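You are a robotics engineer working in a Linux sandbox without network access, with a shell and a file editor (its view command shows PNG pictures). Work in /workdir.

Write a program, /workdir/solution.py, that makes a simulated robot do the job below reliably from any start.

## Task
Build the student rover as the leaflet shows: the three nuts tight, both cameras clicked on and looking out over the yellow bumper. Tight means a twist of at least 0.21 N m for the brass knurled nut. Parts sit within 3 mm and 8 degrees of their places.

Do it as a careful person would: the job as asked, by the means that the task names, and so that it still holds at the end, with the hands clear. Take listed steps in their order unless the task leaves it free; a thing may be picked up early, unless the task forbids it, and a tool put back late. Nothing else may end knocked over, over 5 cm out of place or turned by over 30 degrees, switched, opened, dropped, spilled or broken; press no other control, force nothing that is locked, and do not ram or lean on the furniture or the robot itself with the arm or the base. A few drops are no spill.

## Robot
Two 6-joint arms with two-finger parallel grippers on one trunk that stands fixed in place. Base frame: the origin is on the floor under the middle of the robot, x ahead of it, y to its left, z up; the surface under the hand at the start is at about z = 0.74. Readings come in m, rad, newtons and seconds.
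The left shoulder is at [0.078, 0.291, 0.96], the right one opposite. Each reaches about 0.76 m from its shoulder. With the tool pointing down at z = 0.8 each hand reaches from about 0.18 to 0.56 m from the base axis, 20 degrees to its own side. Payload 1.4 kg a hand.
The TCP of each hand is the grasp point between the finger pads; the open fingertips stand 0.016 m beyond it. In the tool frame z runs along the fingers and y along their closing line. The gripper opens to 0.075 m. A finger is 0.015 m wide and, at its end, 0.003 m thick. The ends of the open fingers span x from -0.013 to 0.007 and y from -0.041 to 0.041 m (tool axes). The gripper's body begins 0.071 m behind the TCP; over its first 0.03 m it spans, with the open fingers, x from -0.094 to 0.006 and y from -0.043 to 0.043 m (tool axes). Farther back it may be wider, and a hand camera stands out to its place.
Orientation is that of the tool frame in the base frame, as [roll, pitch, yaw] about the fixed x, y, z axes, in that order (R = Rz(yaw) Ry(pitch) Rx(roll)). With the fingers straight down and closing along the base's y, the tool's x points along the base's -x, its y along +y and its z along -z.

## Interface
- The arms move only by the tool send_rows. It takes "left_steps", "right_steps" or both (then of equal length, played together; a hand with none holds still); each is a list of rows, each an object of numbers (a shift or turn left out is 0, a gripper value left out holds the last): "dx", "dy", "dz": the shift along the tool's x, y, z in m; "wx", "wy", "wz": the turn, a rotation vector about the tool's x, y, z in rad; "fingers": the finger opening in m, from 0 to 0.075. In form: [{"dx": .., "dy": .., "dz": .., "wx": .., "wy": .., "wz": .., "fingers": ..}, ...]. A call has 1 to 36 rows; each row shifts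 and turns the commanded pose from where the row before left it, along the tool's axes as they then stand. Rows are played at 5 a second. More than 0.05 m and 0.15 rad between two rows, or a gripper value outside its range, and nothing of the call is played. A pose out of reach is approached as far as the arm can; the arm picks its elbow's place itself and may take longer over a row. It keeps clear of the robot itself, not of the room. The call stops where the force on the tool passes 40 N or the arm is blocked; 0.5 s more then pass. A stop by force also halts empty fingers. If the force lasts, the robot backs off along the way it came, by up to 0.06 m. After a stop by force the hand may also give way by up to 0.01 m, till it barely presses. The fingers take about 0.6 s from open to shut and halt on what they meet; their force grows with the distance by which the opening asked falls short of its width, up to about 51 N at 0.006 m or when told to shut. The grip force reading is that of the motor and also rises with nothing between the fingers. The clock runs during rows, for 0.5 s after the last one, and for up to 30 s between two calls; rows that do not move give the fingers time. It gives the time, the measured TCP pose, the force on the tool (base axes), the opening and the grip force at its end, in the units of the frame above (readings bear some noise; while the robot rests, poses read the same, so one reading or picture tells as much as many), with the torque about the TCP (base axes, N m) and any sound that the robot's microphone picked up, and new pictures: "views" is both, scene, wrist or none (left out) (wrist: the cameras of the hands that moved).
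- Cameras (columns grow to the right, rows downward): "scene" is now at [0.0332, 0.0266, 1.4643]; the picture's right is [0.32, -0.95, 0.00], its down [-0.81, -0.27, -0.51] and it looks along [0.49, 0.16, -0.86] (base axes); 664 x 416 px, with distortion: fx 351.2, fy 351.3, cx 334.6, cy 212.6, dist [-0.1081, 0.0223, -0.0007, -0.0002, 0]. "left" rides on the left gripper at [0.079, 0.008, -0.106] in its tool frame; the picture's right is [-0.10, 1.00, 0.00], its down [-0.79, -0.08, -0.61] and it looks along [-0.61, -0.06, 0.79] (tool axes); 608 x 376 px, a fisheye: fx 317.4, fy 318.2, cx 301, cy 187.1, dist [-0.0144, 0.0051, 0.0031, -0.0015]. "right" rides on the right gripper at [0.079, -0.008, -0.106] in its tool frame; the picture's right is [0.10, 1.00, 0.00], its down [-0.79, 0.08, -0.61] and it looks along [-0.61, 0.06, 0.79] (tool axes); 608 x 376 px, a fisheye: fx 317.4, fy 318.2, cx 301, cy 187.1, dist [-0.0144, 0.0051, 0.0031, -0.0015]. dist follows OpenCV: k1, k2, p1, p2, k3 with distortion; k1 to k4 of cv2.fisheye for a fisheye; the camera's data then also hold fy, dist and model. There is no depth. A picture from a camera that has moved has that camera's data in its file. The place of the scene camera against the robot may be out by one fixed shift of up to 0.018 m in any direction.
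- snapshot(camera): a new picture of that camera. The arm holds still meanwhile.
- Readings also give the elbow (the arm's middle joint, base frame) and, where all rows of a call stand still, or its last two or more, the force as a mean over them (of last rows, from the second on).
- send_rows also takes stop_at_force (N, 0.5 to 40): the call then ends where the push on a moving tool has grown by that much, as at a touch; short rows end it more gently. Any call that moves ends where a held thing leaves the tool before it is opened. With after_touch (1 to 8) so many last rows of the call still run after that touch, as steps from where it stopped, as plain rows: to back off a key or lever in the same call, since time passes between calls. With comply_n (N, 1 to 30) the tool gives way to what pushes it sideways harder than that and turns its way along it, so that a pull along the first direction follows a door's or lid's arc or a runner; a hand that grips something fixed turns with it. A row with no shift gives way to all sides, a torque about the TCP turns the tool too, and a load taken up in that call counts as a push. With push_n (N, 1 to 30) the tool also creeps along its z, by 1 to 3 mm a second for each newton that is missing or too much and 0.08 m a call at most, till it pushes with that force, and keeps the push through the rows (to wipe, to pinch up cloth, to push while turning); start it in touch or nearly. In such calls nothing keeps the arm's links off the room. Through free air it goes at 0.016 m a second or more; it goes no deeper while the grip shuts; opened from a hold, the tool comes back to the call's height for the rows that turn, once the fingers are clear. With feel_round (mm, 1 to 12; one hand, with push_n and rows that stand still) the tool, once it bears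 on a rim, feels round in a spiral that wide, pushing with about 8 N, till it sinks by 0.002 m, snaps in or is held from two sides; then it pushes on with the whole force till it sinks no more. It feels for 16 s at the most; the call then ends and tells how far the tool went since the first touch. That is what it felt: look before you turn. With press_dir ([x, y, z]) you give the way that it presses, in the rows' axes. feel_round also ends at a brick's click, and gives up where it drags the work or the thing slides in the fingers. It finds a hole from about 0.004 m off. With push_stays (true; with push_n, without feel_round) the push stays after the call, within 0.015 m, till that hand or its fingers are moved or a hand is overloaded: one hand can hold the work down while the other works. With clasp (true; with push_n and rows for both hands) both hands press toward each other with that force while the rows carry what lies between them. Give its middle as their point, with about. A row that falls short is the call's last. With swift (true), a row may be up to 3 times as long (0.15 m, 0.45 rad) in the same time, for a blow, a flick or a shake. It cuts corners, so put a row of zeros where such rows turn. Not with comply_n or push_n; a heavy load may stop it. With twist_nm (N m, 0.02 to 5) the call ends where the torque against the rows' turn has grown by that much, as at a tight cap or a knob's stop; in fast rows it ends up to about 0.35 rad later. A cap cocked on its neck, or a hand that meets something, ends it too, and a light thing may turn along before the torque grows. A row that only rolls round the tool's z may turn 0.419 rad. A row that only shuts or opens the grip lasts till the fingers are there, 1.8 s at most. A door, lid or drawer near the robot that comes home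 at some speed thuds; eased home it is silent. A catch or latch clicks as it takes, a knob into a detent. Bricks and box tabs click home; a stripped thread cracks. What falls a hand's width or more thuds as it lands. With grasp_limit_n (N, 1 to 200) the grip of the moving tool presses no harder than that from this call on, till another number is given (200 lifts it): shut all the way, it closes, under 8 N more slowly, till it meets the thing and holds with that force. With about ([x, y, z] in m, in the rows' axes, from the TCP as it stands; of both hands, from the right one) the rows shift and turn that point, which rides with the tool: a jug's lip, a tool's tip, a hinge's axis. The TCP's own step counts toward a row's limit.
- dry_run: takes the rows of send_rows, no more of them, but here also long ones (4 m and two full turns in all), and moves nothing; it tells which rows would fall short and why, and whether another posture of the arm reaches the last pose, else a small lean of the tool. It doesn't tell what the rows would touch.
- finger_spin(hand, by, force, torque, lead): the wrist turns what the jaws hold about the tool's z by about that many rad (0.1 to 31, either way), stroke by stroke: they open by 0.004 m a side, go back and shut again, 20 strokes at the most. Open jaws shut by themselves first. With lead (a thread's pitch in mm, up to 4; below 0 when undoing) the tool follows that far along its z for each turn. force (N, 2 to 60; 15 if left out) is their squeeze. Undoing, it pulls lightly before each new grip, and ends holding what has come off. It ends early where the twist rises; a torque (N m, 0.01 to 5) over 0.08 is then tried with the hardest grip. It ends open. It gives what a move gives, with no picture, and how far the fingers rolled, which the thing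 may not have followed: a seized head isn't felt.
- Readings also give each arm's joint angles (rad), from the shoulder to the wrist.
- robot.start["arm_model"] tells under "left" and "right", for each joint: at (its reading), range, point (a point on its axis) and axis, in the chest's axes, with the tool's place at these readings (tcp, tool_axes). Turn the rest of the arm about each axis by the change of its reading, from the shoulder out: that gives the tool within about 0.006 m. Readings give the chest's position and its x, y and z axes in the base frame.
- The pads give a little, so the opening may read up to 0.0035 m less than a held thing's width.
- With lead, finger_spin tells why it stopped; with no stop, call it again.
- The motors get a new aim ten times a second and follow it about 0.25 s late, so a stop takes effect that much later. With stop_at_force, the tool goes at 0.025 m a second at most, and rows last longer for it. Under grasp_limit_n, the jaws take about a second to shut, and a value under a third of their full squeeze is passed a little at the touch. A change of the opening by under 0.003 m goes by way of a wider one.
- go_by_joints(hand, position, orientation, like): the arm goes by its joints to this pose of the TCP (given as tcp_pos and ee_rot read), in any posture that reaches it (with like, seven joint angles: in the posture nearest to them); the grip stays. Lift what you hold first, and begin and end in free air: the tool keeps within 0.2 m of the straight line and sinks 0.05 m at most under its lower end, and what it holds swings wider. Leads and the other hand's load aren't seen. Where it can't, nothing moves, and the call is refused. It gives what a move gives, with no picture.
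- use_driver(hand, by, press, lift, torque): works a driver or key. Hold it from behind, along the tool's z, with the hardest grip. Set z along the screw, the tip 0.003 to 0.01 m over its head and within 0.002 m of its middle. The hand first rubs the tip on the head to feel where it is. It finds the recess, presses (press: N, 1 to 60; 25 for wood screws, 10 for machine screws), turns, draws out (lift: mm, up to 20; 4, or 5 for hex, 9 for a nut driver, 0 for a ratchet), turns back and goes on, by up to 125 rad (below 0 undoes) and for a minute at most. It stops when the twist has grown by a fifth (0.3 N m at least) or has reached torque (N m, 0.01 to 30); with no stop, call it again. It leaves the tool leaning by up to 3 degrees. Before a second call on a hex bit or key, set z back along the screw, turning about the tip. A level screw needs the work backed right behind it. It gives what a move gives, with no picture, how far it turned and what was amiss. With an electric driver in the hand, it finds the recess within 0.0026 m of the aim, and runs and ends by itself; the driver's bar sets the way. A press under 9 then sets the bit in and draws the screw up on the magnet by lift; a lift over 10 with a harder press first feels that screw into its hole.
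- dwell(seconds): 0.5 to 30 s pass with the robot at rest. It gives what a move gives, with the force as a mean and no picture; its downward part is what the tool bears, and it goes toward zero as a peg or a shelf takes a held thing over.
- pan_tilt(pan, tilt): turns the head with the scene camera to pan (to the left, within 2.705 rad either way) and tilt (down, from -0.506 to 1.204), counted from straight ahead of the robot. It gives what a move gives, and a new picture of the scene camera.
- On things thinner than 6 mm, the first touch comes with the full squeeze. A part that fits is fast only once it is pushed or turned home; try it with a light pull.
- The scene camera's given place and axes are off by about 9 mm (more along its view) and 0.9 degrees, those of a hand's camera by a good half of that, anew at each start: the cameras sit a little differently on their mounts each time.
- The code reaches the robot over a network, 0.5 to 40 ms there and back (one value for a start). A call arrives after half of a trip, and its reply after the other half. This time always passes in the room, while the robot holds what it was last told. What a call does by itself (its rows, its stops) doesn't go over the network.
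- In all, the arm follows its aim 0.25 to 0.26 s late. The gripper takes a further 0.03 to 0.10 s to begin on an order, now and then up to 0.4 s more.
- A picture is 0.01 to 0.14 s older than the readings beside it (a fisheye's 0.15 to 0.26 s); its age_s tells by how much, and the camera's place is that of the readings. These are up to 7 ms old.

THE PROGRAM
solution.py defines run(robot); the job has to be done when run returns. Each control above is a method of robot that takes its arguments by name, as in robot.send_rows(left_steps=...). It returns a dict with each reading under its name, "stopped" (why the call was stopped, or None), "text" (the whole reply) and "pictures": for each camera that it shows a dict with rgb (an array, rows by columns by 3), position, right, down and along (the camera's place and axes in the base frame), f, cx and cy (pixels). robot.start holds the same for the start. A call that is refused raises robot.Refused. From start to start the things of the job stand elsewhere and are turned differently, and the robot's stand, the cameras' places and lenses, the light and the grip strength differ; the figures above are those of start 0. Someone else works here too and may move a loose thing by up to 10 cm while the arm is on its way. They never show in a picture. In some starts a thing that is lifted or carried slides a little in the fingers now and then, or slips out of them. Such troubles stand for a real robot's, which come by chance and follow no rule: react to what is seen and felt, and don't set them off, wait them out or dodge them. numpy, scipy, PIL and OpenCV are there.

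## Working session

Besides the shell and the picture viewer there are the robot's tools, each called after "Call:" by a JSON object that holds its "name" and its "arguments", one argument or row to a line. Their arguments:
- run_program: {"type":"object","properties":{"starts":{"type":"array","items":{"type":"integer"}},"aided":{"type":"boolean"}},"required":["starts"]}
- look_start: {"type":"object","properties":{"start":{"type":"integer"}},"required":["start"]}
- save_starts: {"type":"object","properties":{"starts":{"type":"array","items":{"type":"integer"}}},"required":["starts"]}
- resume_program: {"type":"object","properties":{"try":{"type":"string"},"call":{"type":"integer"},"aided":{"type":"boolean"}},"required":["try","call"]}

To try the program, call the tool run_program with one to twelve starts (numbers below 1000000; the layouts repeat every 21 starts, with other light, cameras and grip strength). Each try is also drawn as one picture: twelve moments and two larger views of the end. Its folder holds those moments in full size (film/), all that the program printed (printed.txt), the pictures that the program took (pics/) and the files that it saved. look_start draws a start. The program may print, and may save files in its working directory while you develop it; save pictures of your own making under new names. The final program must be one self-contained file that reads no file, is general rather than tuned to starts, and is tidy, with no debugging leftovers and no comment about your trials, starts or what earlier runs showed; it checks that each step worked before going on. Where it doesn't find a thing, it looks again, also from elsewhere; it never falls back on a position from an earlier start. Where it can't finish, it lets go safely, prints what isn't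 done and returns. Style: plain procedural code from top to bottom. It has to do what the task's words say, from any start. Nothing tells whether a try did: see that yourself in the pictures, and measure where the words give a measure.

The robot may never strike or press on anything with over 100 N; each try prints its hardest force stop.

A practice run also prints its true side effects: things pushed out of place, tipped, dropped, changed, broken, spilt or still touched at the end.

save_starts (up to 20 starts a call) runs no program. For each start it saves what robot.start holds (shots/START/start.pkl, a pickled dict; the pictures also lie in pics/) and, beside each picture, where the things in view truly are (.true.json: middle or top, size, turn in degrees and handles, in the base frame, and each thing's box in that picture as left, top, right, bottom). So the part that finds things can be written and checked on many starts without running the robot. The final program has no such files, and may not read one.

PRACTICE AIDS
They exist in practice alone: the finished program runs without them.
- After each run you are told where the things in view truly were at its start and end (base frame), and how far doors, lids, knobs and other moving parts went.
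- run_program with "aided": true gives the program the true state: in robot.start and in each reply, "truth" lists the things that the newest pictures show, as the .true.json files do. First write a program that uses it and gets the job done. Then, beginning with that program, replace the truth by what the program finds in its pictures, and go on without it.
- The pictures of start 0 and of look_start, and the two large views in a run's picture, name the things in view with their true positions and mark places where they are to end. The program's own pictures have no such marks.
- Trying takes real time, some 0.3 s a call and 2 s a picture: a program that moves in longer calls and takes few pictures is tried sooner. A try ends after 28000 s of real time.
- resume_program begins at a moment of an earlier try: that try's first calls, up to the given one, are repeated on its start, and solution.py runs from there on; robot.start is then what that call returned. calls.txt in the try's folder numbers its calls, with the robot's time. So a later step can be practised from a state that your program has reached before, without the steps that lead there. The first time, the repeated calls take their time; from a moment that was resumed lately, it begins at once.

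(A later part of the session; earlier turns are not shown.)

```bash
cd /workdir; cat src/c_shape.py
```

```text
# ---------------------------------------------------------------- shapes, in mm
# A part's origin is the middle of its underside; lenses, ports and bumper face its -x.

DARK, LIGHT, ANY = (-.58, -.58, -.58), (.58, .58, .58), (0, 0, 0)
BLUE, GREY, RED, YELLOW = (-.72, 0, .69), (-.85, -.2, .5), (.6, -.65, -.45), (.5, .2, -.85)
BEIGE, BLACK, SLATE, SILVER, BRASS = (148, 133, 108), (42, 40, 38), (62, 62, 62), (150, 146, 138), (150, 103, 26)
RODS = ((58, 0), (-30, 75), (-30, -75))
PEGS = (75, 25, -25)
PLATES = ('base', 'rack', 'plywood deck', 'top deck')
STICKS = ('short post', 'long post', 'mast')
ROUND = STICKS + ('nut',)


def circle(r, x=0, y=0, n=32):
    a = np.arange(n) * 2 * pi / n
    return np.c_[x + r * np.cos(a), y + r * np.sin(a)]


def oblong(a, b, x=0, y=0, r=0):
    """Outline of an a by b rectangle with corners of radius r."""
    return np.array([(x + sx * (a / 2 - r) + r * cos(t), y + sy * (b / 2 - r) + r * sin(t))
                     for k, (sx, sy) in enumerate(((1, 1), (-1, 1), (-1, -1), (1, -1)))
                     for t in (k + np.linspace(0, 1, 6 if r else 1)) * pi / 2])


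def level(outline, z):
    return np.c_[outline, np.full(len(outline), float(z))]


def front(outline, x):
    return level(outline, x)[::-1, [2, 0, 1]]


def prism(outline, z0, z1):
    return np.vstack([level(outline, z0), level(outline, z1)])


def turned(profile, x=0, y=0, n=32):
    return np.vstack([level(circle(r, x, y, n), z) for r, z in profile])


def rounded_box(a, b, z0, z1, r):
    steps = [(r * (1 - cos(t)), r * (1 - sin(t))) for t in np.linspace(0, pi / 2, 4)]
    return np.vstack([prism(oblong(a - 2 * i, b - 2 * i, r=r - i), z0 + k, z1 - k) for i, k in steps])


def solid(points, colour=BLACK, tone=ANY, weight=1.0):
    """A convex body. Its outline counts with this weight; tone tells how its inside differs from the outside."""
    hull = ConvexHull(np.asarray(points, float) * MM)
    points = hull.points[hull.vertices]
    middle = (points.min(0) + points.max(0)) / 2
    planes = hull.equations[np.unique(hull.equations.round(5), axis=0, return_index=True)[1]]
    return dict(points=points, planes=planes, middle=middle, radius=norm(points - middle, axis=1).max(),
                facets=hull.points[hull.simplices], colour=colour, tone=tone, weight=weight)


def patch(points, colour=BLACK, tone=DARK, weight=1.0):
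    """A patch on a surface, given counter-clockwise as seen from outside."""
    points = np.asarray(points, float) * MM
    return dict(points=points, normal=np.linalg.svd(points - points.mean(0))[2][2], colour=colour, tone=tone, weight=weight)


def hole_below(r, y=0):
    return telling(patch(level(circle(r, 0, y), 0), None, weight=0), 1)


def telling(body, weight):
    """Give a body another weight for telling which way up a fallen part lies."""
    return dict(body, telling=weight)


def tray(a, b, x, y, z0, z1, tone=LIGHT):
    """Four chamfered walls round an a by b floor."""
    rings = np.array([level(oblong(a + 2 * out, b + 2 * out, x, y), z)
                      for out, z in ((2.95, z1), (1.25, z1), (.2, z1 - 1.8), (0, z0), (3, z0))])
    return [solid(np.vstack(rings[:, [i - 1, i]]), SLATE, weight=0) for i in range(4)] + [
        patch(rings[0], None, tone), patch(rings[1], None, -np.array(tone), .5), patch(rings[2], None, DARK, .5)]


def deck(colour, tone):
    half = [(74.3, 31.8), (1.9, 94), (-41.5, 94), (-65.4, 61.6)]
    plate = solid(prism(np.array(half + [(x, -y) for x, y in half]), 0, 6), colour, tone)
    return [plate] + [patch(level(circle(4.9, x, y), 6), None, ANY) for x, y in RODS]


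def part_models():
    angles = np.radians(np.linspace(128, 232, 30))
    bumper = np.c_[np.cos(angles), np.sin(angles)] * 110.7
    base = [solid(turned([(106, 4), (109.6, 8), (109.6, 51.8), (106.1, 55)], n=96), BLACK, DARK, .5),
            patch(np.vstack([level(bumper, 21.8), level(bumper[::-1], 45)]), (135, 100, 20), (.75, .55, -.35))]
    base += tray(66.8, 34.8, -12, 32, 55, 66.1) + tray(66.8, 34.8, -12, -32, 55, 66.1)
    base += [solid(turned([(3.9, 55), (3.9, 169.5), (3.2, 171)], x, y), SLATE, weight=.5) for x, y in RODS]
    ply = deck((182, 142, 96), ANY) + tray(48.8, 74.8, -7.8, 0, 6, 17, ANY)
    ply += [patch(level(oblong(54.8, 80.8, -7.8), 6), None), patch(level(oblong(48.8, 74.8, -7.8), 6), None, LIGHT)]
    top = deck((58, 55, 48), DARK) + tray(24.8, 88.8, -43.9, 0, 6, 12.4)
    for y in (40, -40):
        top += [solid(prism(circle(10, 14, y), 6, 20), SLATE, weight=0),
                patch(level(circle(10, 14, y), 20), None, LIGHT), patch(level(circle(4.45, 14, y), 20))]
    computer = [solid(rounded_box(48, 74, 0, 28, 3.3), SILVER)]
    computer += [patch(level(oblong(32, 3.2, 0, 6.5 * i), 28), (90, 87, 80), weight=.5) for i in range(-4, 5)]
    computer += [patch(front(oblong(13, 7, 6 + 16.7 * i, 19), -24)) for i in (-1, 0, 1)]
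    crossbar = [solid(prism(oblong(20, 104, r=10), 0, 13.5), (155, 42, 35), RED),
                telling(solid(turned([(3.5, 13.5), (4, 20), (3.4, 22), (1.6, 23.6)]), SILVER, weight=.3), 2)]
    crossbar += [body for y in (40, -40) for body in (patch(level(circle(4.55, 0, y), 13.5)), hole_below(4.55, y))]
    battery = [solid(rounded_box(65.5, 33.6, 0, 30, 3), (48, 98, 155), BLUE)]
    for side, (a, b) in itertools.product((1, -1), ((7.7, 10.1), (-1, -1), (-6.7, -8.4), (-11, -9.2))):
        letter = np.array([(-12.4, a - .7), (-12.4, a + .7), (-19, b + .7), (-19, b - .7)]) * side
        battery.append(telling(patch(level(letter, 30), None, LIGHT, 0), 1))
    stereo = [solid(rounded_box(23.8, 88, 0, 26, 3), BLACK, DARK)]
    for y, outer, inner in ((-30.1, 7.15, 4.95), (0, 4.7, 3.1), (30.1, 7.15, 4.95)):
        stereo += [patch(front(circle(outer, y, 15.7), -11.9), SLATE, LIGHT), patch(front(circle(inner, y, 15.7), -11.9))]
    plate = oblong(92.2, 194.3, r=6.3)
    rack = [solid(prism(plate, 0, 14), (100, 98, 98), GREY), patch(level(plate, 14), None, ANY, .01)]
    rack += [solid(prism(circle(3.6, x, y, 8), 14, 28), None, weight=.01) for x in (-26, 26) for y in PEGS]
    return {
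        'base': base, 'plywood deck': ply, 'top deck': top, 'computer': computer, 'crossbar': crossbar,
        'battery': battery,
        'nut': [solid(prism(circle(8), 0, 4), BRASS, weight=0), solid(prism(circle(13.37), 4, 16), BRASS, YELLOW),
                patch(level(circle(13.1), 16), None, LIGHT, .5), patch(level(circle(4.6), 16)),
                hole_below(4.6)],
        'white camera': [solid(prism(circle(10.9), 0, 10), BLACK, DARK),
                         solid(rounded_box(26.2, 44.2, 9.9, 34.2, 6.4), (205, 198, 182)),
                         patch(front(circle(5.65, 0, 21.9), -13.1))],
        'black camera': stereo,
        'rack': rack,
        'short post': [solid(prism(circle(7.9), 0, 40), (22, 22, 20), DARK), patch(level(circle(5.1), 40)),
                       patch(level(circle(7.9), 40), None, LIGHT, .5), hole_below(5.1)],
        'long post': [solid(prism(circle(7.95), 0, 55), (128, 122, 114)), patch(level(circle(4.4), 55)),
                      hole_below(4.4)],
        'mast': [solid(prism(circle(6.47), 12, 82), SILVER),
                 solid(turned([(3.2, 0), (4, 2), (4, 92), (3.2, 94)]), SILVER)]}


def finger_model(side):
    """One finger, in the tool's axes with the fingers shut."""
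    outline = [(-33.4, 0, -23.5), (-6.15, 0, 16), (6.5, 0, 16), (6.5, 2.8, 16), (6.5, 7.65, -10.8), (6.5, 24.1, -50.2),
               (6.5, 24.1, -64)]
    sections = [level(np.array([(6.3, .6), (6.3, y), (x, y), (x, .6)]), z)
                for x, y, z in ((-6, 2.7, 16), (-25, 7.5, -11), (-47, 19, -38), (-70, 23.7, -50), (-94, 23.7, -66))]
    pieces = [np.vstack(pair) for pair in zip(sections, sections[1:])] + [prism(oblong(100, 24, -44, 12), -66, -55)]
    return [patch(np.array(outline) * (1, side, 1))] + [solid(piece * (1, side, 1), weight=0) for piece in pieces]


def stalk_model(side):
    """A hand's camera and the bar that carries it."""
    bar = np.vstack([front(oblong(11, 11, y * side, z), x) for x, y, z in ((-15, 2, -120), (85, 8.5, -115))])
    return [solid(bar), solid(prism(oblong(28, 23, 85, 8.5 * side), -128, -99))]


MODEL = part_models()
MODEL.update({
    'finger+': finger_model(1), 'finger-': finger_model(-1),
    'palm': [solid(prism(oblong(100, 86, -44), -90, -62), weight=0),
             solid(prism(circle(29, -44, 0, 12), -195, -90), weight=0)],
    'left stalk': stalk_model(1), 'right stalk': stalk_model(-1)})


def skin(bodies, spacing):
    """Points all over the surface of the bodies."""
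    points = []
    for a, b, c in np.vstack([body['facets'] for body in bodies if 'facets' in body]):
        a, b, c = min((a, b, c), (b, c, a), (c, a, b), key=lambda t: norm(t[1] - t[2]))
        across = np.linspace(b, c, 2 + int(1.5 * norm(c - b) / spacing))
        points.append(np.linspace(a, across, 2 + int(1.5 * norm(b - a) / spacing)).reshape(-1, 3))
    points = np.vstack(points)
    points = points[np.argsort(-norm(points - points.mean(0), axis=1))]
    return points[np.unique((points / spacing).round() @ (1, 1e3, 1e6), return_index=True)[1]]


SKIN = {kind: skin(bodies, (7 if kind == 'palm' else 4) * MM) for kind, bodies in MODEL.items()}
```

```bash
cd /workdir; cat src/d_see.py
```

```text
# ---------------------------------------------------------------- where things are

POSE, PARENT = {}, {}  # each frame's pose in its parent frame; without a parent, in the robot's base frame
LOST = {}  # the things that have to be found again, each with where it was last


def kind_of(name):
    return name.split('#')[0]


def chain(name):
    return [] if name is None else [name] + chain(PARENT.get(name))


def place(name):
    return np.eye(4) if name is None else place(PARENT.get(name)) @ POSE[name]


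def attach(name, parent, T=None):
    """Let a thing ride on another frame, at T or else where it is now."""
    POSE[name] = inv(place(parent)) @ place(name) if T is None else T
    PARENT[name] = parent


def lose(name):
    """Take a thing off the table, in thought, till it is found again."""
    LOST.setdefault(name, place(name)[:2, 3])
    attach(name, None, standing(0, 0))


def things(root=None):
    """Every thing with a shape, or those that ride on root."""
    return [name for name in POSE if kind_of(name) in MODEL and (root is None or root in chain(name))]


def loose_things():
    return [name for name in things() if PARENT.get(name) is None]


def within(*spreads):
    """Information matrix for these spreads: mm along, then degrees about x, y and z."""
    return np.diag((np.repeat(spreads, 6 // len(spreads)) * np.repeat([MM, pi / 180], 3)) ** -2.)


def upright(name, info):
    """Information given in the base's axes, turned into those of a thing."""
    R = block_diag(*[place(name)[:3, :3]] * 2)
    return R.T @ info @ R


def flat(name, mm, deg):
    """Freedom for a thing to slide and turn on what it lies on."""
    return {name: upright(name, within(mm, mm, .02, .01, .01, deg))}


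# ---------------------------------------------------------------- fitting edges

def project(view, X):
    k = view['dist']
    if view['model'] == 'fisheye':
        r = np.hypot(X[..., 0], X[..., 1]) + 1e-12
        angle = np.arctan2(r, X[..., 2])
        s = np.minimum(angle, 1.3) ** 2
        scale = angle * (1 + s * (k[0] + s * (k[1] + s * (k[2] + s * k[3])))) / r
        x, y = X[..., 0] * scale, X[..., 1] * scale
    else:
        a, b = X[..., 0] / X[..., 2], X[..., 1] / X[..., 2]
        s = a * a + b * b
        scale = 1 + s * (k[0] + s * (k[1] + s * k[4]))
        x = a * scale + 2 * k[2] * a * b + k[3] * (s + 2 * a * a)
        y = b * scale + 2 * k[3] * a * b + k[2] * (s + 2 * b * b)
    return np.stack([view['f'] * x + view['cx'], view['fy'] * y + view['cy']], -1)


def as_view(picture, camera):
    smooth = cv2.GaussianBlur(np.asarray(picture['rgb'], np.float32), (0, 0), .6)
    strip = cv2.blur(smooth, (1, 4))[::4]
    grain = max(1.0, np.median(norm(strip[:, 2:] - strip[:, :-2], axis=2)))
    return dict(picture, frame=camera + ' camera', smooth=smooth, grain=grain)


def in_picture(view, X, uv):
    rows, columns = view['smooth'].shape[:2]
    return (uv > 4).all(-1) & (uv < (columns - 5, rows - 5)).all(-1) & (X[..., 2] > .53 * norm(X, axis=-1))


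def hidden(view, X, names):
    """Which of the points X (camera frame) lie behind one of the named things."""
    out, far = np.zeros(len(X), bool), norm(X, axis=1)
    camera = place(view['frame'])
    for name in names:
        T = inv(place(name)) @ camera
        eye, ways = T[:3, 3], X @ T[:3, :3].T
        if name == view['frame'].replace('camera', 'stalk'):
            continue
        for body in MODEL[kind_of(name)]:
            if 'planes' not in body:
                continue
            middle = body['middle'] - eye
            near = np.flatnonzero(~out & (middle @ middle - (ways @ middle / far) ** 2 < (body['radius'] + .002) ** 2))
            if len(near):
                rate = ways[near] @ body['planes'][:, :3].T
                room = -.1 * MM - body['planes'][:, :3] @ eye - body['planes'][:, 3]
                t = room / np.where(np.abs(rate) < 1e-12, 1e-12, rate)
                out[near] |= np.maximum(np.where(rate < 0, t, 0).max(1), 0) < np.where(rate >= 0, t, 1).min(1).clip(max=1)
    return out


def edges(view, names, covers=None):
    """Points along those edges of the named things that the view should show, or None."""
    to_camera, found = inv(place(view['frame'])), []
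    for name in names:
        T = to_camera @ place(name)
        for body in MODEL[kind_of(name)]:
            weight = body.get('telling', body['weight']) if 'explained' in view else body['weight']
            if not weight:
                continue
            V = carry(T, body['points'])
            ahead = V.mean(0) / norm(V.mean(0))
            if ahead[2] < .2 or (V @ ahead).min() < .01:
                continue
            if 'planes' in body:
                spread = (V / (V @ ahead)[:, None])[:, :2].astype(np.float32)
                V = V[cv2.convexHull(spread, returnPoints=False)[:, 0]]
            elif 'finger' not in name and abs(T[:3, :3] @ body['normal'] @ ahead) < .2:
                continue
            uv = project(view, V)
            step, hop = np.roll(V, -1, 0) - V, np.roll(uv, -1, 0) - uv
            sense = np.sign(np.sum(uv[:, 0] * hop[:, 1] - uv[:, 1] * hop[:, 0]))
            run = np.append(0, np.cumsum(norm(hop, axis=1) + 1e-9))
            count = max(6, int(run[-1] / 3))
            at = np.interp((np.arange(count) + .5) * run[-1] / count, run, np.arange(len(run)))
            i = at.astype(int)
            found.append((V[i] + step[i] * (at - i)[:, None], sense * step[i], np.tile(body['tone'], (count, 1)),
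                          np.full(count, weight), np.full(count, name)))
    if not found:
        return None
    E = dict(zip(('X', 'along', 'tone', 'weight', 'owner'), map(np.concatenate, zip(*found))))
    E['uv'] = project(view, E['X'])
    way = project(view, E['X'] + E['along'] * 1e-3) - E['uv']
    E['normal'] = way[:, ::-1] * (1, -1) / (norm(way, axis=1)[:, None] + 1e-18)
    keep = np.flatnonzero(in_picture(view, E['X'], E['uv']))
    if 'explained' in view:
        keep = keep[view['explained'][tuple(E['uv'][keep, ::-1].round().astype(int).T)] == 0]
    keep = keep[~hidden(view, E['X'][keep], covers or things())]
    return {key: column[keep] for key, column in E.items()} if len(keep) else None


def match(view, E, reach):
    """Where along each point's normal the picture has edges of the right tone, and how clear they are (0 to 1)."""
    offsets = np.arange(-reach - 3, reach + 3.1, .5)
    n, profile = E['normal'][:, None], 0
    for aside in (-1, 0, 1):
        at = (E['uv'][:, None] + n * offsets[:, None] + aside * n[..., ::-1] * (1, -1)).astype(np.float32)
        profile = profile + cv2.remap(view['smooth'], at, None, cv2.INTER_CUBIC, borderMode=cv2.BORDER_REPLICATE) / 3
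    own = profile[:, :-4] - profile[:, 4:]
    drop, count = own.copy(), np.ones((len(own), 1, 1), np.float32)
    for step in (1, -1):
        joined = (norm(np.roll(E['uv'], step, 0) - E['uv'], axis=1) < 4) & (norm(np.roll(n, step, 0) - n, axis=2)[:, 0] < .7)
        drop[joined] += np.roll(own, step, 0)[joined]
        count[joined] += 1
    drop /= count
    contrast = norm(drop, axis=2)
    strength = np.where(E['tone'].any(1)[:, None], np.einsum('ndc,nc->nd', drop, E['tone']).clip(0), contrast)
    a, b, c = strength[:, :-2], strength[:, 1:-1], strength[:, 2:]
    peak = (b > a) & (b >= c) & (b > view['grain']) & (b > .25 * cv2.dilate(contrast, np.ones((1, 11)))[:, 1:-1])
    clear = peak * (.6 * b ** 2 / (b ** 2 + (2 * view['grain']) ** 2) + .45 * b / (b + 20))
    where = offsets[3:-3] + .25 * peak * (a - c) / np.minimum(a - 2 * b + c, -1e-6)
    where -= .6 * (own.sum(2) / (profile[:, :-4] + profile[:, 4:]).sum(2).clip(1))[:, 1:-1]  # light bleeds into dark
    best = np.argsort(-clear, axis=1)[:, :2 + int(reach / 5)]
    return np.take_along_axis(where, best, 1), np.take_along_axis(clear, best, 1)


def slopes(view, E, frames):
    """How each edge point moves along its normal, in pixels, per twist of each frame."""
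    g = np.stack([np.sum((project(view, E['X'] + d) - E['uv']) * E['normal'], 1) for d in np.eye(3) * 1e-6], 1) * 1e6
    J, owners = np.zeros((len(g), 6 * len(frames))), np.unique(E['owner'])
    for k, frame in enumerate(frames):
        sign = np.isin(E['owner'], [name for name in owners if frame in chain(name)]) - 1. * (frame in chain(view['frame']))
        if sign.any():
            T = inv(place(frame)) @ place(view['frame'])
            local = g @ T[:3, :3].T
            J[:, 6 * k:6 * k + 6] = np.c_[local, np.cross(carry(T, E['X']), local)] * sign[:, None]
    return J


def fit(views, names, free, guesses=40, centres=None):
    """Move the frames in free {frame: information on its pose} till the edges of the named things fit the views.

    Many guesses are tried at first, so that no edge is taken for its neighbour. Returns the frames' covariance.
    """
    centres = {**{frame: POSE[frame] for frame in free}, **(centres or {})}
    info = block_diag(*free.values())
    H, scatter = info[None], np.linalg.cholesky(np.linalg.inv(info))
    for stage, count in enumerate((guesses, guesses // 4, 1, 1)):
        seen = [(view, E) for view, E in ((view, edges(view, names)) for view in views) if E]
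        if not seen or not count:
            continue
        J = np.vstack([slopes(view, E, free) for view, E in seen])
        blur = np.concatenate([np.hypot(.55, .15 * MM * view['f'] / norm(E['X'], axis=1)) for view, E in seen])
        weight = np.concatenate([E['weight'] for _, E in seen]) * .27 / blur
        off = np.concatenate([twist(inv(centres[frame]) @ POSE[frame]) for frame in free])
        x = np.random.default_rng(stage).normal(size=(count, len(off))) @ scatter.T
        x *= np.linspace(0, 1, count)[:, None] ** .5 * (.4 if stage else 1.7)
        reach = int(np.clip(np.percentile(np.abs(x @ J.T), 97) + 3, 3, 36))
        where, clear = map(np.vstack, zip(*(match(view, E, reach) for view, E in seen)))
        for width in (max(4, reach / 4), 3, 2, 1.5, 1, 1) if count > 1 else (1.5, 1, 1):
            miss = np.float32(where - (x @ J.T)[..., None])
            near = np.float32(clear) * np.exp(-.5 * (miss / np.float32(width * blur[:, None])).clip(-9, 9) ** 2)
            miss, near = np.take_along_axis(miss, near.argmax(2)[..., None], 2)[..., 0], near.max(2)
            score = near @ weight - .5 * np.sum((x + off) @ info * (x + off), 1)
            w = near * weight / (width * blur ** 2)
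            H = (J.T * w[:, None]) @ J + info
            x = x + np.linalg.solve(H, ((w * miss) @ J - (x + off) @ info)[..., None])[..., 0]
        for frame, step in zip(free, x[score.argmax()].reshape(-1, 6)):
            POSE[frame] = POSE[frame] @ untwist(step)
    return np.linalg.inv(H[0])


def tally(views, names):
    """How many of the things' edge points the views confirm, and how many they should show."""
    confirmed, expected = 0, 0
    for view in views:
        E = edges(view, names)
        if E:
            where, clear = match(view, E, 2)
            blur = np.hypot(.8, .25 * MM * view['f'] / norm(E['X'], axis=1))
            confirmed += E['weight'] @ (clear * np.exp(-.5 * (where / blur[:, None]) ** 2)).max(1)
            expected += E['weight'].sum()
    return confirmed, expected


def agreement(views, names):
    confirmed, expected = tally(views, names)
    return confirmed / (expected + 3)


def evidence(views, names):
    """Above zero, the views speak for the things being where they are thought to be; below zero, against it."""
    confirmed, expected = tally(views, names)
    return confirmed - .38 * expected


def sightings(view, names, span):
    """The likeliest shifts of the things across the picture, within span pixels, as turns about the camera."""
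    E = edges(view, names)
    if not E:
        return []
    soft = cv2.GaussianBlur(view['smooth'], (0, 0), .8)
    slope = [np.pad(cv2.Sobel(soft, -1, dx, 1 - dx) / 4, ((span, span), (span, span), (0, 0))) for dx in (1, 0)]
    size = 2 * span + 1
    score = np.zeros((size, size), np.float32)
    for i in range(0, len(E['uv']), 1 + len(E['uv']) // 300):
        (u, v), (nx, ny), tone = E['uv'][i].round().astype(int), np.float32(E['normal'][i]), np.float32(E['tone'][i])
        gx, gy = (g[v:v + size, u:u + size] for g in slope)
        across, along = gx * nx + gy * ny, gx * ny - gy * nx
        if tone.any():
            s = (-across @ tone - np.abs(along @ tone)).clip(0) ** 2
        else:
            s = ((across ** 2 - 3 * along ** 2) @ np.ones(3, np.float32)).clip(0)
        score += E['weight'][i] * s / (s + (2 * view['grain']) ** 2)
    score = cv2.GaussianBlur(score, (0, 0), 1)
    v, u = np.nonzero((score == cv2.dilate(score, np.ones((7, 7)))) & (score > .7 * score.max()))
    middle = E['X'].mean(0)
    rate = (project(view, middle + np.cross(np.eye(3) * 1e-4, middle)) - project(view, middle)).T * 1e4
    return [untwist(np.r_[0, 0, 0, np.linalg.pinv(rate) @ (u[i] - span, v[i] - span)]) for i in np.argsort(-score[v, u])[:4]]


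# ---------------------------------------------------------------- searching the table

CELL = 2.5 * MM
FAR = 0.62  # beyond this x, the table is hardly within reach


def tints(rgb, table):
    """Brightness and hue against the table's colour."""
    ratio = (np.asarray(rgb) / table).clip(0, 1.6)
    return np.float32((ratio - 1) @ np.array([(.33, .33, .33), (1.8, -1.8, 0), (-.7, -.7, 1.4)]).T)


def stamp(names, eye, middle, half):
    """The things in their colours, as the eye sees them against the table round middle; the last layer is a mask."""
    image = np.zeros((2 * half + 1, 2 * half + 1, 4), np.float32)
    for name in names:
        T = place(name)
        for body in MODEL[kind_of(name)]:
            if body['colour']:
                V = carry(T, body['points']) - eye
                cast = eye[:2] + V[:, :2] * (TABLE - eye[2]) / V[:, 2:].clip(max=-.005)
                outline = np.int32(((cast - middle) / CELL + half) * 16)
                if 'planes' in body:
                    areas = (cv2.convexHull(outline), .75), (cv2.convexHull(outline[V[:, 2] > V[:, 2].max() - .004]), 1)
                else:
                    areas = [(outline, 1)] * (cv2.contourArea(outline, True) > 0)
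                for area, light in areas:
                    cv2.fillPoly(image, [area], tints(np.multiply(body['colour'], light), BEIGE).tolist() + [1], shift=4)
    return image


def table_colour(view):
    X = carry(inv(place(view['frame'])), level(np.mgrid[.27:.7:.006, -.18:.62:.006].reshape(2, -1).T, TABLE))
    u, v = project(view, X[in_picture(view, X, project(view, X))]).astype(int).T
    colours = np.vstack([view['smooth'][v, u], BEIGE])
    return np.median(colours[colours.sum(1) >= .75 * np.percentile(colours.sum(1), 80)], axis=0)


def table_map(view, middle, half, known):
    """The tints of the table round middle as from straight above, less shade and the known things."""
    camera, table = place(view['frame']), table_colour(view)
    cells = (np.mgrid[-half:half + 1, -half:half + 1].T * CELL).reshape(-1, 2)
    X = carry(inv(camera), level(cells + middle, TABLE)).reshape(2 * half + 1, -1, 3)
    uv = project(view, X)
    seen = in_picture(view, X, uv) * (1 - stamp(known, camera[:3, 3], middle, half)[..., 3])
    rgb = cv2.remap(view['smooth'], np.float32(uv), None, cv2.INTER_LINEAR)
    image = tints(rgb, table)
    bare = seen * (np.abs(image) < (.4, .15, .1)).all(2)
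    shade = cv2.GaussianBlur(image[..., 0] * bare, (0, 0), 9) / (cv2.GaussianBlur(bare, (0, 0), 9) + .05)
    return tints(rgb, table * (1 + shade[..., None])) * seen[..., None]


def search(view, name, spots, radius):
    """Poses on the table, within radius of the spots, where the view has the thing's colours; the best first."""
    eye, kind, before = place(view['frame'])[:3, 3], kind_of(name), POSE[name]
    half, found = int((norm(SKIN[kind], axis=1).max() + .03) / CELL), []
    size = half + int(radius / CELL)
    for spot in spots:
        image = table_map(view, spot, size, [other for other in things() if name not in chain(other)])
        energy = (image ** 2).sum(2)
        for yaw in [0] if kind in ROUND else range(-180, 180, 12):
            POSE[name] = standing(*spot, yaw)
            layers = stamp(things(name), eye, spot, half)
            pattern, mask = cv2.GaussianBlur(layers[..., :3], (0, 0), .7), cv2.dilate(layers[..., 3], np.ones((9, 9)))
            score = 2 * cv2.matchTemplate(image, pattern, cv2.TM_CCORR) / (
                cv2.matchTemplate(energy, mask, cv2.TM_CCORR) + (pattern ** 2).sum() + 1e-3)
            _, top, _, at = cv2.minMaxLoc(score)
            x, y = spot + (np.array(at) + half - size) * CELL
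            found.append((top - .06 * (abs(yaw) > 90) - 3 * max(0, x - FAR), standing(x, y, yaw)))
    POSE[name] = before
    return sorted(found, key=lambda one: -one[0])


def find(view, name, spots, radius):
    """Put the thing where it best fits the view, if it is seen anywhere near the spots."""
    before, tried, best = POSE[name], [], (1.1, None)
    for colour, T in search(view, name, spots, radius):
        if len(tried) == 8 or colour < max(.4, best[0] - 1):
            break
        if all(norm(gap(T, other)[:3]) > .015 or norm(gap(T, other)[3:]) > .1 for other in tried):
            tried.append(T)
            POSE[name] = T
            fit([view], things(name), flat(name, 4, 5), 20)
            best = max(best, (colour + agreement([view], things(name)), POSE[name]), key=lambda one: one[0])
    POSE[name] = before if best[1] is None else best[1]
    return best[1] is not None


# ---------------------------------------------------------------- searching for what has fallen

def main_body(kind):
    return max((body for body in MODEL[kind] if 'planes' in body), key=lambda body: np.ptp(body['points'], axis=0).prod())


def middle_of(kind):
    return main_body(kind)['middle']


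def rests(kind):
    """The ways in which a thing can lie, as poses over the point under its middle."""
    sides = [turn(), turn(y=90), turn(y=180), turn(y=-90), turn(x=90), turn(x=-90)]
    sides = sides[:2] + [turn(y=75)] if kind in STICKS else sides[:1 if kind in PLATES else 3 if kind == 'nut' else 6]
    return [pose(None, -np.append(carry(T, middle_of(kind))[:2], carry(T, SKIN[kind])[:, 2].min())) @ T for T in sides]


def on_surface(xy, but):
    """The points at these places on the table, or on the highest plate over it."""
    points = level(xy, TABLE)
    for name in set(PLATES) & set(POSE) - {but}:
        plate, T = MODEL[name][0], place(name)
        local = level(carry(inv(T), points)[:, :2], plate['middle'][2])
        over = (local @ plate['planes'][:, :3].T + plate['planes'][:, 3] < 0).all(1)
        points[over, 2] = points[over, 2].clip(carry(T, plate['points'])[:, 2].max())
    return points


def keep_for_search(view, frame):
    """Fix a hand's view where it was taken, and blank out in it what the known things account for."""
    blank, E = np.zeros(view['smooth'].shape[:2], np.uint8), edges(view, things())
    if E:
        blank[tuple(E['uv'][:, ::-1].round().astype(int).T)] = 1
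    for name in things():
        X = carry(inv(place(view['frame'])) @ place(name), SKIN[kind_of(name)])
        X = X[X[:, 2] > .5 * norm(X, axis=1)]
        if len(X) and name not in PLATES and 'stalk' not in name:
            cv2.fillConvexPoly(blank, cv2.convexHull(np.int32(project(view, X).round())), 1)
    attach(frame, None, place(view['frame']))
    return dict(view, frame=frame, explained=cv2.dilate(blank, np.ones((5, 5))), table=table_colour(view))


def edge_maps(view):
    """How strong the unexplained edges are near each pixel, for each of twelve directions."""
    gx, gy = (cv2.Sobel(cv2.GaussianBlur(view['smooth'], (0, 0), .8), -1, dx, 1 - dx) / 4 for dx in (1, 0))
    maps = []
    for angle in np.arange(12) * pi / 12:
        s = ((gx * cos(angle) + gy * sin(angle)) ** 2 - 6 * (gx * sin(angle) - gy * cos(angle)) ** 2).sum(2).clip(0)
        s = np.float32(s / (s + (3 * view['grain']) ** 2 + 60)) * (1 - view['explained'])
        maps.append(cv2.GaussianBlur(cv2.dilate(s, np.ones((3, 3))), (0, 0), 1.5))
    return np.pad((maps - .7 * np.mean(maps, 0))[:, 1:-1, 1:-1], ((0, 0), (1, 1), (1, 1)))


def off_colour(view, name):
    """How far the picture's colour is from the thing's own, where the thing should show."""
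    body = main_body(kind_of(name))
    X = carry(inv(place(view['frame'])) @ place(name), body['points'][::1 + len(body['points']) // 40])
    X = X.mean(0) + (X - X.mean(0)) * np.resize((.2, .45, .7), len(X))[:, None]
    uv = project(view, X)
    u, v = uv[in_picture(view, X, uv) & ~hidden(view, X, set(things()) - {name})].astype(int).T
    own = tints(body['colour'], BEIGE)
    miss = (tints(view['smooth'][v, u], view['table']) - own) / (1 + norm(own[1:]))
    return np.median(norm(miss * (.4 if body['colour'][0] > 120 else 1, 1, 1), axis=1)) if len(u) else 0


def rummage(view, name, spot):
    """Poses near spot, lying on any side, in which a lost thing would account for edges in the view."""
    kind, camera, maps, found = kind_of(name), place(view['frame']), edge_maps(view), []
    cells = np.mgrid[-.045:.045:.003, -.045:.045:.003].reshape(2, -1).T
    for tile in spot + np.mgrid[-.135:.14:.09, -.135:.14:.09].reshape(2, -1).T:
        points = on_surface(tile + cells, name)
        shifts = (points - points.mean(0))[:, None] @ camera[:3, :3]
        for side, rest in enumerate(rests(kind)):
            count = 1 if kind in ROUND and abs(rest[2, 2]) > .9 else int(norm(carry(rest, SKIN[kind])[:, :2], axis=1).max() / .0008)
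            for yaw in np.arange(count) * 360 / count:
                POSE[name] = pose(None, points.mean(0)) @ turn(z=yaw) @ rest
                E = edges(view, [name], [name])
                if E:
                    some = slice(0, None, 1 + len(E['X']) // 40)
                    u, v = project(view, E['X'][some] + shifts).round().astype(int).T
                    way = np.round(np.arctan2(*E['normal'][some].T[::-1]) / pi * 12).astype(int) % 12
                    score = maps[way[:, None], v.clip(0, maps.shape[1] - 1), u.clip(0, maps.shape[2] - 1)].sum(0)
                    found.append((score.max() / (len(way) + 3), side, pose(None, points[score.argmax()]) @ turn(z=yaw) @ rest))
    chosen = []
    for _, side, POSE[name] in sorted(found, key=lambda one: -one[0])[:400]:
        middle = carry(POSE[name], middle_of(kind))
        crowd = sum(side == other and norm(middle - at) < .015 for other, at, _ in chosen)
        if len(chosen) < 20 and crowd < 3 and middle[0] < FAR + .035 and off_colour(view, name) < .33:
            chosen.append((side, middle, POSE[name]))
    return [T for _, _, T in chosen]
```

```bash
cd /workdir; cat src/e_move.py src/f_look.py
```

```text
# ---------------------------------------------------------------- moving
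# The joints stick, so the arms are steered joint by joint, with each command leading its joint by the friction.

LIVE = {}  # the robot, and its newest readings
AIM = {}  # the joint angles that each arm was last told
LEAD = {hand: np.outer((-1, 1), (3.5, 22, 15, 15, 11, 10)) * 1e-3 for hand in HANDS}  # going down, going up
USUAL_KICK = np.array([(16, 46, 28, 22, 15, 13), (13, 34, 24, 16, 17, 13)]) * 1e-3  # a pulse that just frees a joint
KICK = {hand: USUAL_KICK.copy() for hand in HANDS}
DRIFT = {hand: np.zeros(6) for hand in HANDS}  # where the tool was last seen, against the arm model
HEARD = set()  # the sounds that the microphone picked up
OPEN = 0.075


def read_tool(hand):
    return pose(Rotation.from_euler('xyz', LIVE[hand + '_ee_rot']).as_matrix(), LIVE[hand + '_tcp_pos'])


def joints(hand):
    return solve(hand, read_tool(hand))


def opening(hand):
    return LIVE[hand + '_width']


def held(hand):
    return next((name for name in things(hand) if kind_of(name) in PARTS), None)


def take_in(reply):
    """Note the readings; return the pictures as views."""
    LIVE.update(reply)
    HEARD.update(sound for sound in ('snap', 'click', 'crack') if sound in str(reply.get('heard')))
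    for hand in HANDS:
        POSE[hand] = moved(tool_at(hand, joints(hand)), DRIFT[hand])
        for side, sign in (('+', 1), ('-', -1)):
            attach(f'finger{side}#{hand}', hand, shift(y=sign * opening(hand) / 2 / MM))
    return [as_view(picture, camera) for camera, picture in (reply.get('pictures') or {}).items()]


def snap(camera):
    return as_view(LIVE['robot'].snapshot(camera=camera)['pictures'][camera], camera)


def check_stop(hand):
    if LIVE['stopped'] or 'out of reach' in LIVE['text']:
        AIM[hand] = joints(hand)
        if 'left the tool' in str(LIVE['stopped']) and held(hand):
            lose(held(hand))
        raise Trouble(f'the {hand} arm stopped: {LIVE["stopped"] or "out of reach"}')


def play(hand, aims, fingers=None, rest=0, **options):
    """Command these joint angles in turn, then stand still for some rows."""
    rows, T = [], links(hand, AIM[hand])[0]
    for aim in aims:
        x = gap(T, links(hand, aim)[0])
        for q in np.linspace(AIM[hand], aim, 2 + int(max(norm(x[:3]) / .045, norm(x[3:]) / .14)))[1:]:
            T, before = links(hand, q)[0], T
            rows.append(dict(zip(('dx', 'dy', 'dz', 'wx', 'wy', 'wz'), twist(inv(before) @ T).tolist())))
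        AIM[hand] = aim
    rows += [{} for _ in range(rest)]
    if fingers is not None:
        rows[0]['fingers'] = float(np.clip(fingers, 0, OPEN))
    for first in range(0, len(rows), 36):
        take_in(LIVE['robot'].send_rows(**{hand + '_steps': rows[first:first + 36]}, **options))
        check_stop(hand)


def settle(hand):
    """Tell the arm its aim outright, since many small steps add up to an error."""
    T = links(hand, AIM[hand])[0]
    try:
        take_in(LIVE['robot'].go_by_joints(hand=hand, position=T[:3, 3].tolist(), like=LIVE[hand + '_joint angles'],
                                           orientation=Rotation.from_matrix(T[:3, :3]).as_euler('xyz').tolist()))
    except LIVE['robot'].Refused:
        note('REFUSED')
        play(hand, [], rest=1)
    check_stop(hand)


def slack(hand):
    """The aim at which the arm stays where it is and gives way alike to all sides."""
    return joints(hand) + LEAD[hand].mean(0)


def steer(hand, path, free_air=True, **options):
    """Make the joints follow a path; in free air, learn their friction from where they end."""
    last, travel, aims = joints(hand), np.zeros(6), []
    for q in path:
        step = np.where(np.abs(q - last) > .002, q - last, 0)
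        last, travel = last + step, np.where(step * travel < 0, step, travel + step)
        aims.append(q + np.choose(np.sign(travel).astype(int) + 1, (LEAD[hand][0], LEAD[hand].mean(0), LEAD[hand][1])))
    play(hand, aims, **options)
    if free_air:
        for j in np.flatnonzero(np.abs(travel) > .04):
            LEAD[hand][int(travel[j] > 0), j] += .12 * np.clip(path[-1][j] - joints(hand)[j], -.012, .012)


def reach_for(hand, T, exact=True):
    return joints_for(hand, moved(T, -DRIFT[hand]), exact)


def raised(T, height):
    return pose(None, (0, 0, height)) @ T


def eased(length):
    """Shares of a way that is so many rows long, slowing down at the end."""
    steps = np.r_[.6, np.ones(int(length)), .5, .25]
    return np.cumsum(steps) / steps.sum()


def line(hand, A, B, pace=.02):
    x = gap(A, B)
    path = [reach_for(hand, moved(A, x * share)) for share in eased(max(norm(x[:3]), .25 * norm(x[3:])) / pace)]
    if min(map(leeway, path)) < 0:
        raise Trouble(f'the {hand} arm cannot reach {B[:3, 3].round(3)}')
    return path


def slide(hand, T, pace=.02, **options):
    steer(hand, line(hand, POSE[hand], T, pace), **options)


def withdraw(hand, up, back=0):
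    """Raise the hand and draw it back along its fingers, by so many mm or as far as the arm can."""
    steer(hand, [reach_for(hand, raised(POSE[hand], up * MM * s) @ shift(z=-back * s)).clip(LOW, HIGH)
                 for s in eased((up + back) / 12)], free_air=False, rest=1)


def press(hand, point, force):
    """Push down at point with this many newtons for a moment, the joints staying where they are."""
    _, places, axes = links(hand, joints(hand))
    point = carry(read_tool(hand) @ inv(POSE[hand]), point)
    aim = slack(hand) - np.cross(axes, point - places)[:, 2] * force / STIFFNESS
    ramp = list(np.linspace(slack(hand), aim.clip(LOW, HIGH), 4))
    try:
        play(hand, ramp[1:] + ramp[-1:] + ramp[::-1], rest=2)
    except Trouble:
        note('press stop', LIVE['stopped'])
        if 'blocked' not in str(LIVE['stopped']):
            raise


def trim(hand, goal, point, tolerance, tries=4, loose_shoulder=0.0):
    """Tap the joints toward the angles goal, till the tool is within tolerance (mm, degrees) at point."""
    for count in range(tries):
        q = joints(hand)
        _, places, axes = links(hand, q)
        J = np.vstack([np.cross(axes, point - places).T, axes.T])
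        spread = np.linalg.inv(within(*tolerance)) + np.outer(J[:, 1], J[:, 1]) * loose_shoulder ** 2
        W = J.T @ np.linalg.solve(spread, J)
        best = (goal - q) @ W @ (goal - q) - 1, None
        for used in itertools.chain(*(itertools.combinations(range(6), n) for n in range(1, 7))):
            used, step = list(used), np.zeros(6)
            noise = W.diagonal()[used] * np.array([1, 2, 1.5, 1, 1, 1])[used] ** 2
            step[used] = np.linalg.solve(W[np.ix_(used, used)] + np.diag(noise) * .15 ** 2, W[used] @ (goal - q))
            left = goal - q - step
            cost = left @ W @ left + noise @ (.0005 ** 2 + (.15 * step[used]) ** 2)
            best = min(best, (cost, step), key=lambda one: one[0])
        step = best[1]
        if step is None:
            return count
        way, rest = (step > 0).astype(int), slack(hand)
        gain = np.array([.6, .8, .7, .5, .45, .5])
        play(hand, [rest, rest + np.sign(step) * KICK[hand][way, range(6)] + step / gain, rest + step])
        short = (step - joints(hand) + q) * np.sign(step)
        KICK[hand][way, range(6)] += np.clip(.4 * short / gain / (1 + np.abs(step) / .01), -.004, .002)
        KICK[hand] = KICK[hand].clip(.7 * USUAL_KICK, 1.25 * USUAL_KICK)
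    return tries


# ---------------------------------------------------------------- keeping clear

TRUNK = .165, .92  # the robot keeps its hands beyond this x or above this z


def obstacles(hand, but=()):
    return np.vstack([carry(place(name), SKIN[kind_of(name)]) for name in things()
                      if hand not in chain(name) and name not in but])


def hand_points(hand, width):
    """The hand's surface in the tool's axes, less the very ends of the fingers."""
    points = np.vstack([SKIN['finger+'][::2] + (0, width / 2, 0), SKIN['finger-'][::2] - (0, width / 2, 0),
                        SKIN['palm'][::2], SKIN[hand + ' stalk'][::2]])
    return points[points[:, 2] < 4 * MM]


def clearance(tree, T, points):
    points = carry(T, points)
    trunk = np.maximum(points[:, 0] - TRUNK[0], points[:, 2] - TRUNK[1])
    return min(tree.query(points, distance_upper_bound=.03)[0].min(), points[:, 2].min() - TABLE, trunk.min(), .03)


def overhead(hand, T, height):
    """Joint angles with the tool over T at this height, drawn in and pitched up as far as the arm needs."""
    out = T[:3, 3] - FOOT[hand]
    out = np.append(out[:2], 0) / norm(out[:2])
    for step in range(30):
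        x = np.r_[(0, 0, height - T[2, 3]) - out * .006 * step, np.cross(out, (0, 0, 1)) * .012 * step]
        q = reach_for(hand, moved(T, x), exact=False)
        if leeway(q) > .02 and q[2] > .6:
            break
    return q.clip(LOW + .02, HIGH - .02)


def travel(hand, T, **options):
    """Go up, across and down to T, as high as it takes to keep clear."""
    tree, points, load = cKDTree(obstacles(hand)), hand_points(hand, OPEN)[::3], held(hand)
    if load:
        points = np.vstack([points, carry(POSE[load], SKIN[kind_of(load)][::1 + len(SKIN[kind_of(load)]) // 500])])
    start, best = POSE[hand], (-1, None)
    ends = [(end[:3, 3], clearance(tree, end, points)) for end in (start, T)]
    DRIFT[hand] = DRIFT[hand] * (norm(gap(start, T)[:3]) < .08)
    if leeway(reach_for(hand, T)) < 0:
        raise Trouble(f'the {hand} arm cannot reach {T[:3, 3].round(3)}')
    for height in np.arange(min(start[2, 3], T[2, 3], 1.1), 1.17, .035):
        corners = [joints(hand)] + [overhead(hand, start, z) for z in np.arange(height, start[2, 3] + .001, -.04)[::-1]]
        corners += [overhead(hand, T, z) for z in np.arange(height, T[2, 3] + .001, -.04)] + [reach_for(hand, T)]
        hops = [gap(links(hand, a)[0], links(hand, b)[0]) for a, b in zip(corners, corners[1:])]
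        run = np.cumsum([0] + [max(norm(x[:3]) / .035, norm(x[3:]) / .11) + 1e-6 for x in hops])
        path = np.array([np.interp(eased(run[-1]) * run[-1], run, column) for column in np.array(corners).T]).T
        margin = 1
        for q in np.vstack([path, (path[1:] + path[:-1]) / 2]):
            at = tool_at(hand, q)
            needed = min([.025] + [.6 * free + .25 * norm(at[:3, 3] - end) for end, free in ends])
            margin = min(margin, clearance(tree, at, points) - needed + .003)
            if margin < best[0]:
                break
        best = max(best, (margin, path), key=lambda one: one[0])
        if margin >= 0:
            break
    steer(hand, best[1], rest=1, **options)
    settle(hand)


def park(hand):
    T = standing(.44, .44, 0, 1.12) @ pointing(20, 50) if hand == 'left' else standing(.45, -.4, 0, 1.12) @ pointing(-14, 50)
    if norm(gap(POSE[hand], T)[:3]) > .03:
        travel(hand, T)


# ---------------------------------------------------------------- looking and calibrating

SIGHTS = {hand: [] for hand in HANDS}  # joint readings, with where the tool was seen to be
TABLE_SPOTS = np.mgrid[.34:.7:.22, -.12:.7:.22].reshape(2, -1).T


def stated_pose(view):
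    axes = np.array([view['right'], view['down'], view['along']]).T
    return pose(Rotation.from_matrix(axes).as_matrix(), view['position'])


def refit(views, names, frame, info, guesses):
    """Fit one frame, with more freedom if the views ask for it. Returns whether they did."""
    start, best = POSE[frame], (-1, None, 0)
    for level_, width in enumerate((1, 5)):
        if best[0] < .66 and (guesses or not level_):
            POSE[frame] = start
            fit(views, names, {frame: info / width ** 2}, guesses * width)
            confirmed, expected = tally(views, names)
            best = max(best, ((confirmed - 4 * level_) / (expected + 3) - .1 * level_, POSE[frame], level_),
                       key=lambda one: one[0])
    POSE[frame] = best[1]
    return best[2] > 0


def measure(views, roots, loose=None, guesses=30):
    """Fit the hands that took the views, and the things on roots; loose gives more freedom to some frames."""
    loose, centres = loose or {}, dict(POSE)
    hands = {PARENT[view['frame']]: within(1, .25) for view in views}
    names = sorted({name for root in roots for name in things(root)})
    steady = [name for name in names if not set(chain(name)) & set(loose)]
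    jobs = [([view], steady, hand, hands[hand] / 2, guesses) for view, hand in zip(views, hands)]
    for job in jobs + [(views, things(frame), frame, loose[frame], 2 * guesses) for frame in loose]:
        if refit(*job):
            note('WIDE', job[2], twist(inv(centres[job[2]]) @ POSE[job[2]]) * 1e3)
            centres[job[2]] = POSE[job[2]]
    fit(views, names, {**hands, **{root: flat(root, .7, .5)[root] for root in roots if PARENT.get(root) is None}, **loose}, 0, centres)
    for hand in hands:
        DRIFT[hand] = gap(tool_at(hand, joints(hand)), POSE[hand])


def likeliest(views, name, guesses):
    """Fit each guess at a thing's pose to the views and keep the best; returns its evidence."""
    best = -np.inf, POSE[name]
    for POSE[name] in guesses:
        refit(views, [name], name, upright(name, within(3, 3, .7, 1.5, 1.5, 4)), 12)
        best = max(best, (evidence(views, [name]), POSE[name]), key=lambda one: one[0])
    POSE[name] = best[1]
    return best[0]


def recognise(views, name, spot):
    """Find a lost thing near spot in these views, whichever way up it lies; returns whether it is there."""
    if likeliest(views, name, [T for view in views for T in rummage(view, name, spot)]) < 0:
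        return False
    middle = pose(None, middle_of(kind_of(name)))
    twins = [POSE[name] @ middle @ pose(R) @ inv(middle) for R in Rotation.create_group('O').as_matrix()]
    return likeliest(views, name, twins) > 8 and agreement(views, [name]) > .46


def neighbours(hand, count=6):
    return sorted(loose_things(), key=lambda name: norm(gap(POSE[hand], POSE[name])[:2]) - .15 * (name == 'base'))[:count]


def calibrate(hand):
    """Fit the arm's offsets to all that its camera has seen."""
    sights = SIGHTS[hand][:6] + SIGHTS[hand][6:][-14:]
    angles = [q + SAG * weight_torque(hand, q) for q, _ in sights]
    usual = np.array([10, 12, 12, 50, 40, 50, 12, 10, 6]) * 1e-3

    def misses(x):
        offsets = x * usual
        gaps = [gap(pose(None, offsets[6:]) @ links(hand, q + offsets[:6])[0], T) for q, (_, T) in zip(angles, sights)]
        return np.append(gaps / np.repeat([.001, .004], 3), x)

    BIAS[hand] = least_squares(misses, BIAS[hand] / usual, loss='soft_l1', f_scale=2, max_nfev=8).x * usual
    DRIFT[hand] = gap(tool_at(hand, joints(hand)), POSE[hand])


def take_bearings(hand, T):
    """Look from T and find from the things in view where the hand truly is."""
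    travel(hand, tool_at(hand, overhead(hand, T, T[2, 3])))
    view, roots = snap(hand), loose_things()
    names = [name for root in roots for name in things(root)]
    before, camera, best = dict(POSE), place(view['frame']), (0, None)
    for roll in (0, 4, -4):
        POSE.update(before)
        POSE[hand] = camera @ turn(z=roll) @ inv(POSE[view['frame']])
        for swing in sightings(view, names, 40 if SIGHTS[hand] else 90):
            POSE.update(before)
            POSE[hand] = camera @ turn(z=roll) @ inv(swing) @ inv(POSE[view['frame']])
            fit([view], names, {hand: within(12, 12, 6, 2, 2, 2)}, 12)
            fit([view], things('base'), {hand: within(6, 1.4)}, 12)
            for root in roots[1:]:
                fit([view], things(root), flat(root, 4, 3), 24)
            fit([view], names, {hand: within(6, 1.4), **{root: flat(root, 4, 3)[root] for root in roots}, **flat('base', .7, .5)}, 0,
                {root: before[root] for root in roots})
            best = max(best, (agreement([view], names), dict(POSE)), key=lambda one: one[0])
            if best[0] > .6:
                break
        if best[0] > .6:
            break
    POSE.update(best[1] if best[0] > .45 else before)
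    DRIFT[hand] = np.zeros(6)
    if best[0] > .45:
        for root in roots:
            fit([view], things(root), flat(root, 4, 3))
        if not SIGHTS['left']:
            correction = pose(None, gap(POSE[hand], before[hand])[:3] * (1, 1, 0))
            POSE.update({name: correction @ POSE[name] for name in roots + [hand, 'scene camera']})
        SIGHTS[hand].append((joints(hand), POSE[hand]))
        calibrate(hand)
    return best[0]


def survey(robot):
    """Park the arms, calibrate cameras and arms, and find every part."""
    LIVE['robot'] = robot
    views = take_in(robot.start)
    for hand in HANDS:
        AIM[hand] = joints(hand)
        attach('palm#' + hand, hand, np.eye(4))
        attach(hand + ' stalk', hand, np.eye(4))
        view = next(view for view in views if view['frame'] == hand + ' camera')
        attach(view['frame'], hand, inv(read_tool(hand)) @ stated_pose(view))
    for hand in HANDS:
        park(hand)
        play(hand, [], fingers=OPEN, rest=1)
        view = snap(hand)
        fit([view], ['finger+#' + hand, 'finger-#' + hand], {view['frame']: within(5, 5, 8, .5, .5, .5)}, 100)
    scene = take_in(robot.pan_tilt(pan=.35, tilt=1.0))[0]
    POSE['scene camera'] = stated_pose(scene)
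    for name in ('base', 'top deck', 'plywood deck', 'battery#0', 'battery#1', 'rack', 'crossbar', 'computer',
                 'black camera', 'nut#0', 'nut#1', 'nut#2', 'white camera'):
        POSE[name] = standing(0, 0)
        if name == 'rack':
            for i, y in enumerate(PEGS):
                attach(f'short post#{i}', name, shift(-26, y, 14))
                attach(f'long post#{i}', name, shift(26, y, 14))
            for i, x in enumerate((-26, 26)):
                attach(f'mast#{i}', name, shift(x, -75, 2))
        if not find(scene, name, TABLE_SPOTS, .115):
            raise Trouble(f'the {kind_of(name)} was not found')
    for hand, root, outlooks in (
            ('left', 'base', ((-40, 0, 1.0, -5, 15), (-60, 170, .98, 10, 15), (-30, -120, .98, -30, 30), (-90, -220, .9, -20, 20))),
            ('right', 'rack', ((-130, 0, .96, 40, 20), (-130, 110, 1.0, 70, 35), (-170, -40, .88, 10, 10)))):
        for x, y, z, yaw, pitch in outlooks:
            take_bearings(hand, standing(*POSE[root][:2, 3], 0, z) @ shift(x, y) @ pointing(yaw, pitch))
        park(hand)
    fit([scene], [name for root in loose_things() for name in things(root)], {'scene camera': within(10, .7)})


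def take_stock():
    """Look at the table with the arms out of the way, and find again what is no longer in its place."""
    for hand in HANDS[::-1]:
        park(hand)
    scene = snap('scene')
    for name in loose_things():
        before = POSE[name]
        fit([scene], things(name), flat(name, 1.5, 1), 12)
        gone = evidence([scene], things(name)) < -1
        POSE[name] = before
        if gone:
            lose(name)
    for name, spot in list(LOST.items()):
        if not find(scene, name, [spot], .13) and not find(scene, name, TABLE_SPOTS, .115):
            raise Trouble(f'the {kind_of(name)} was not found')
        del LOST[name]
        note('REFOUND', name, (POSE[name][:2, 3] - spot) * 1e3)
```

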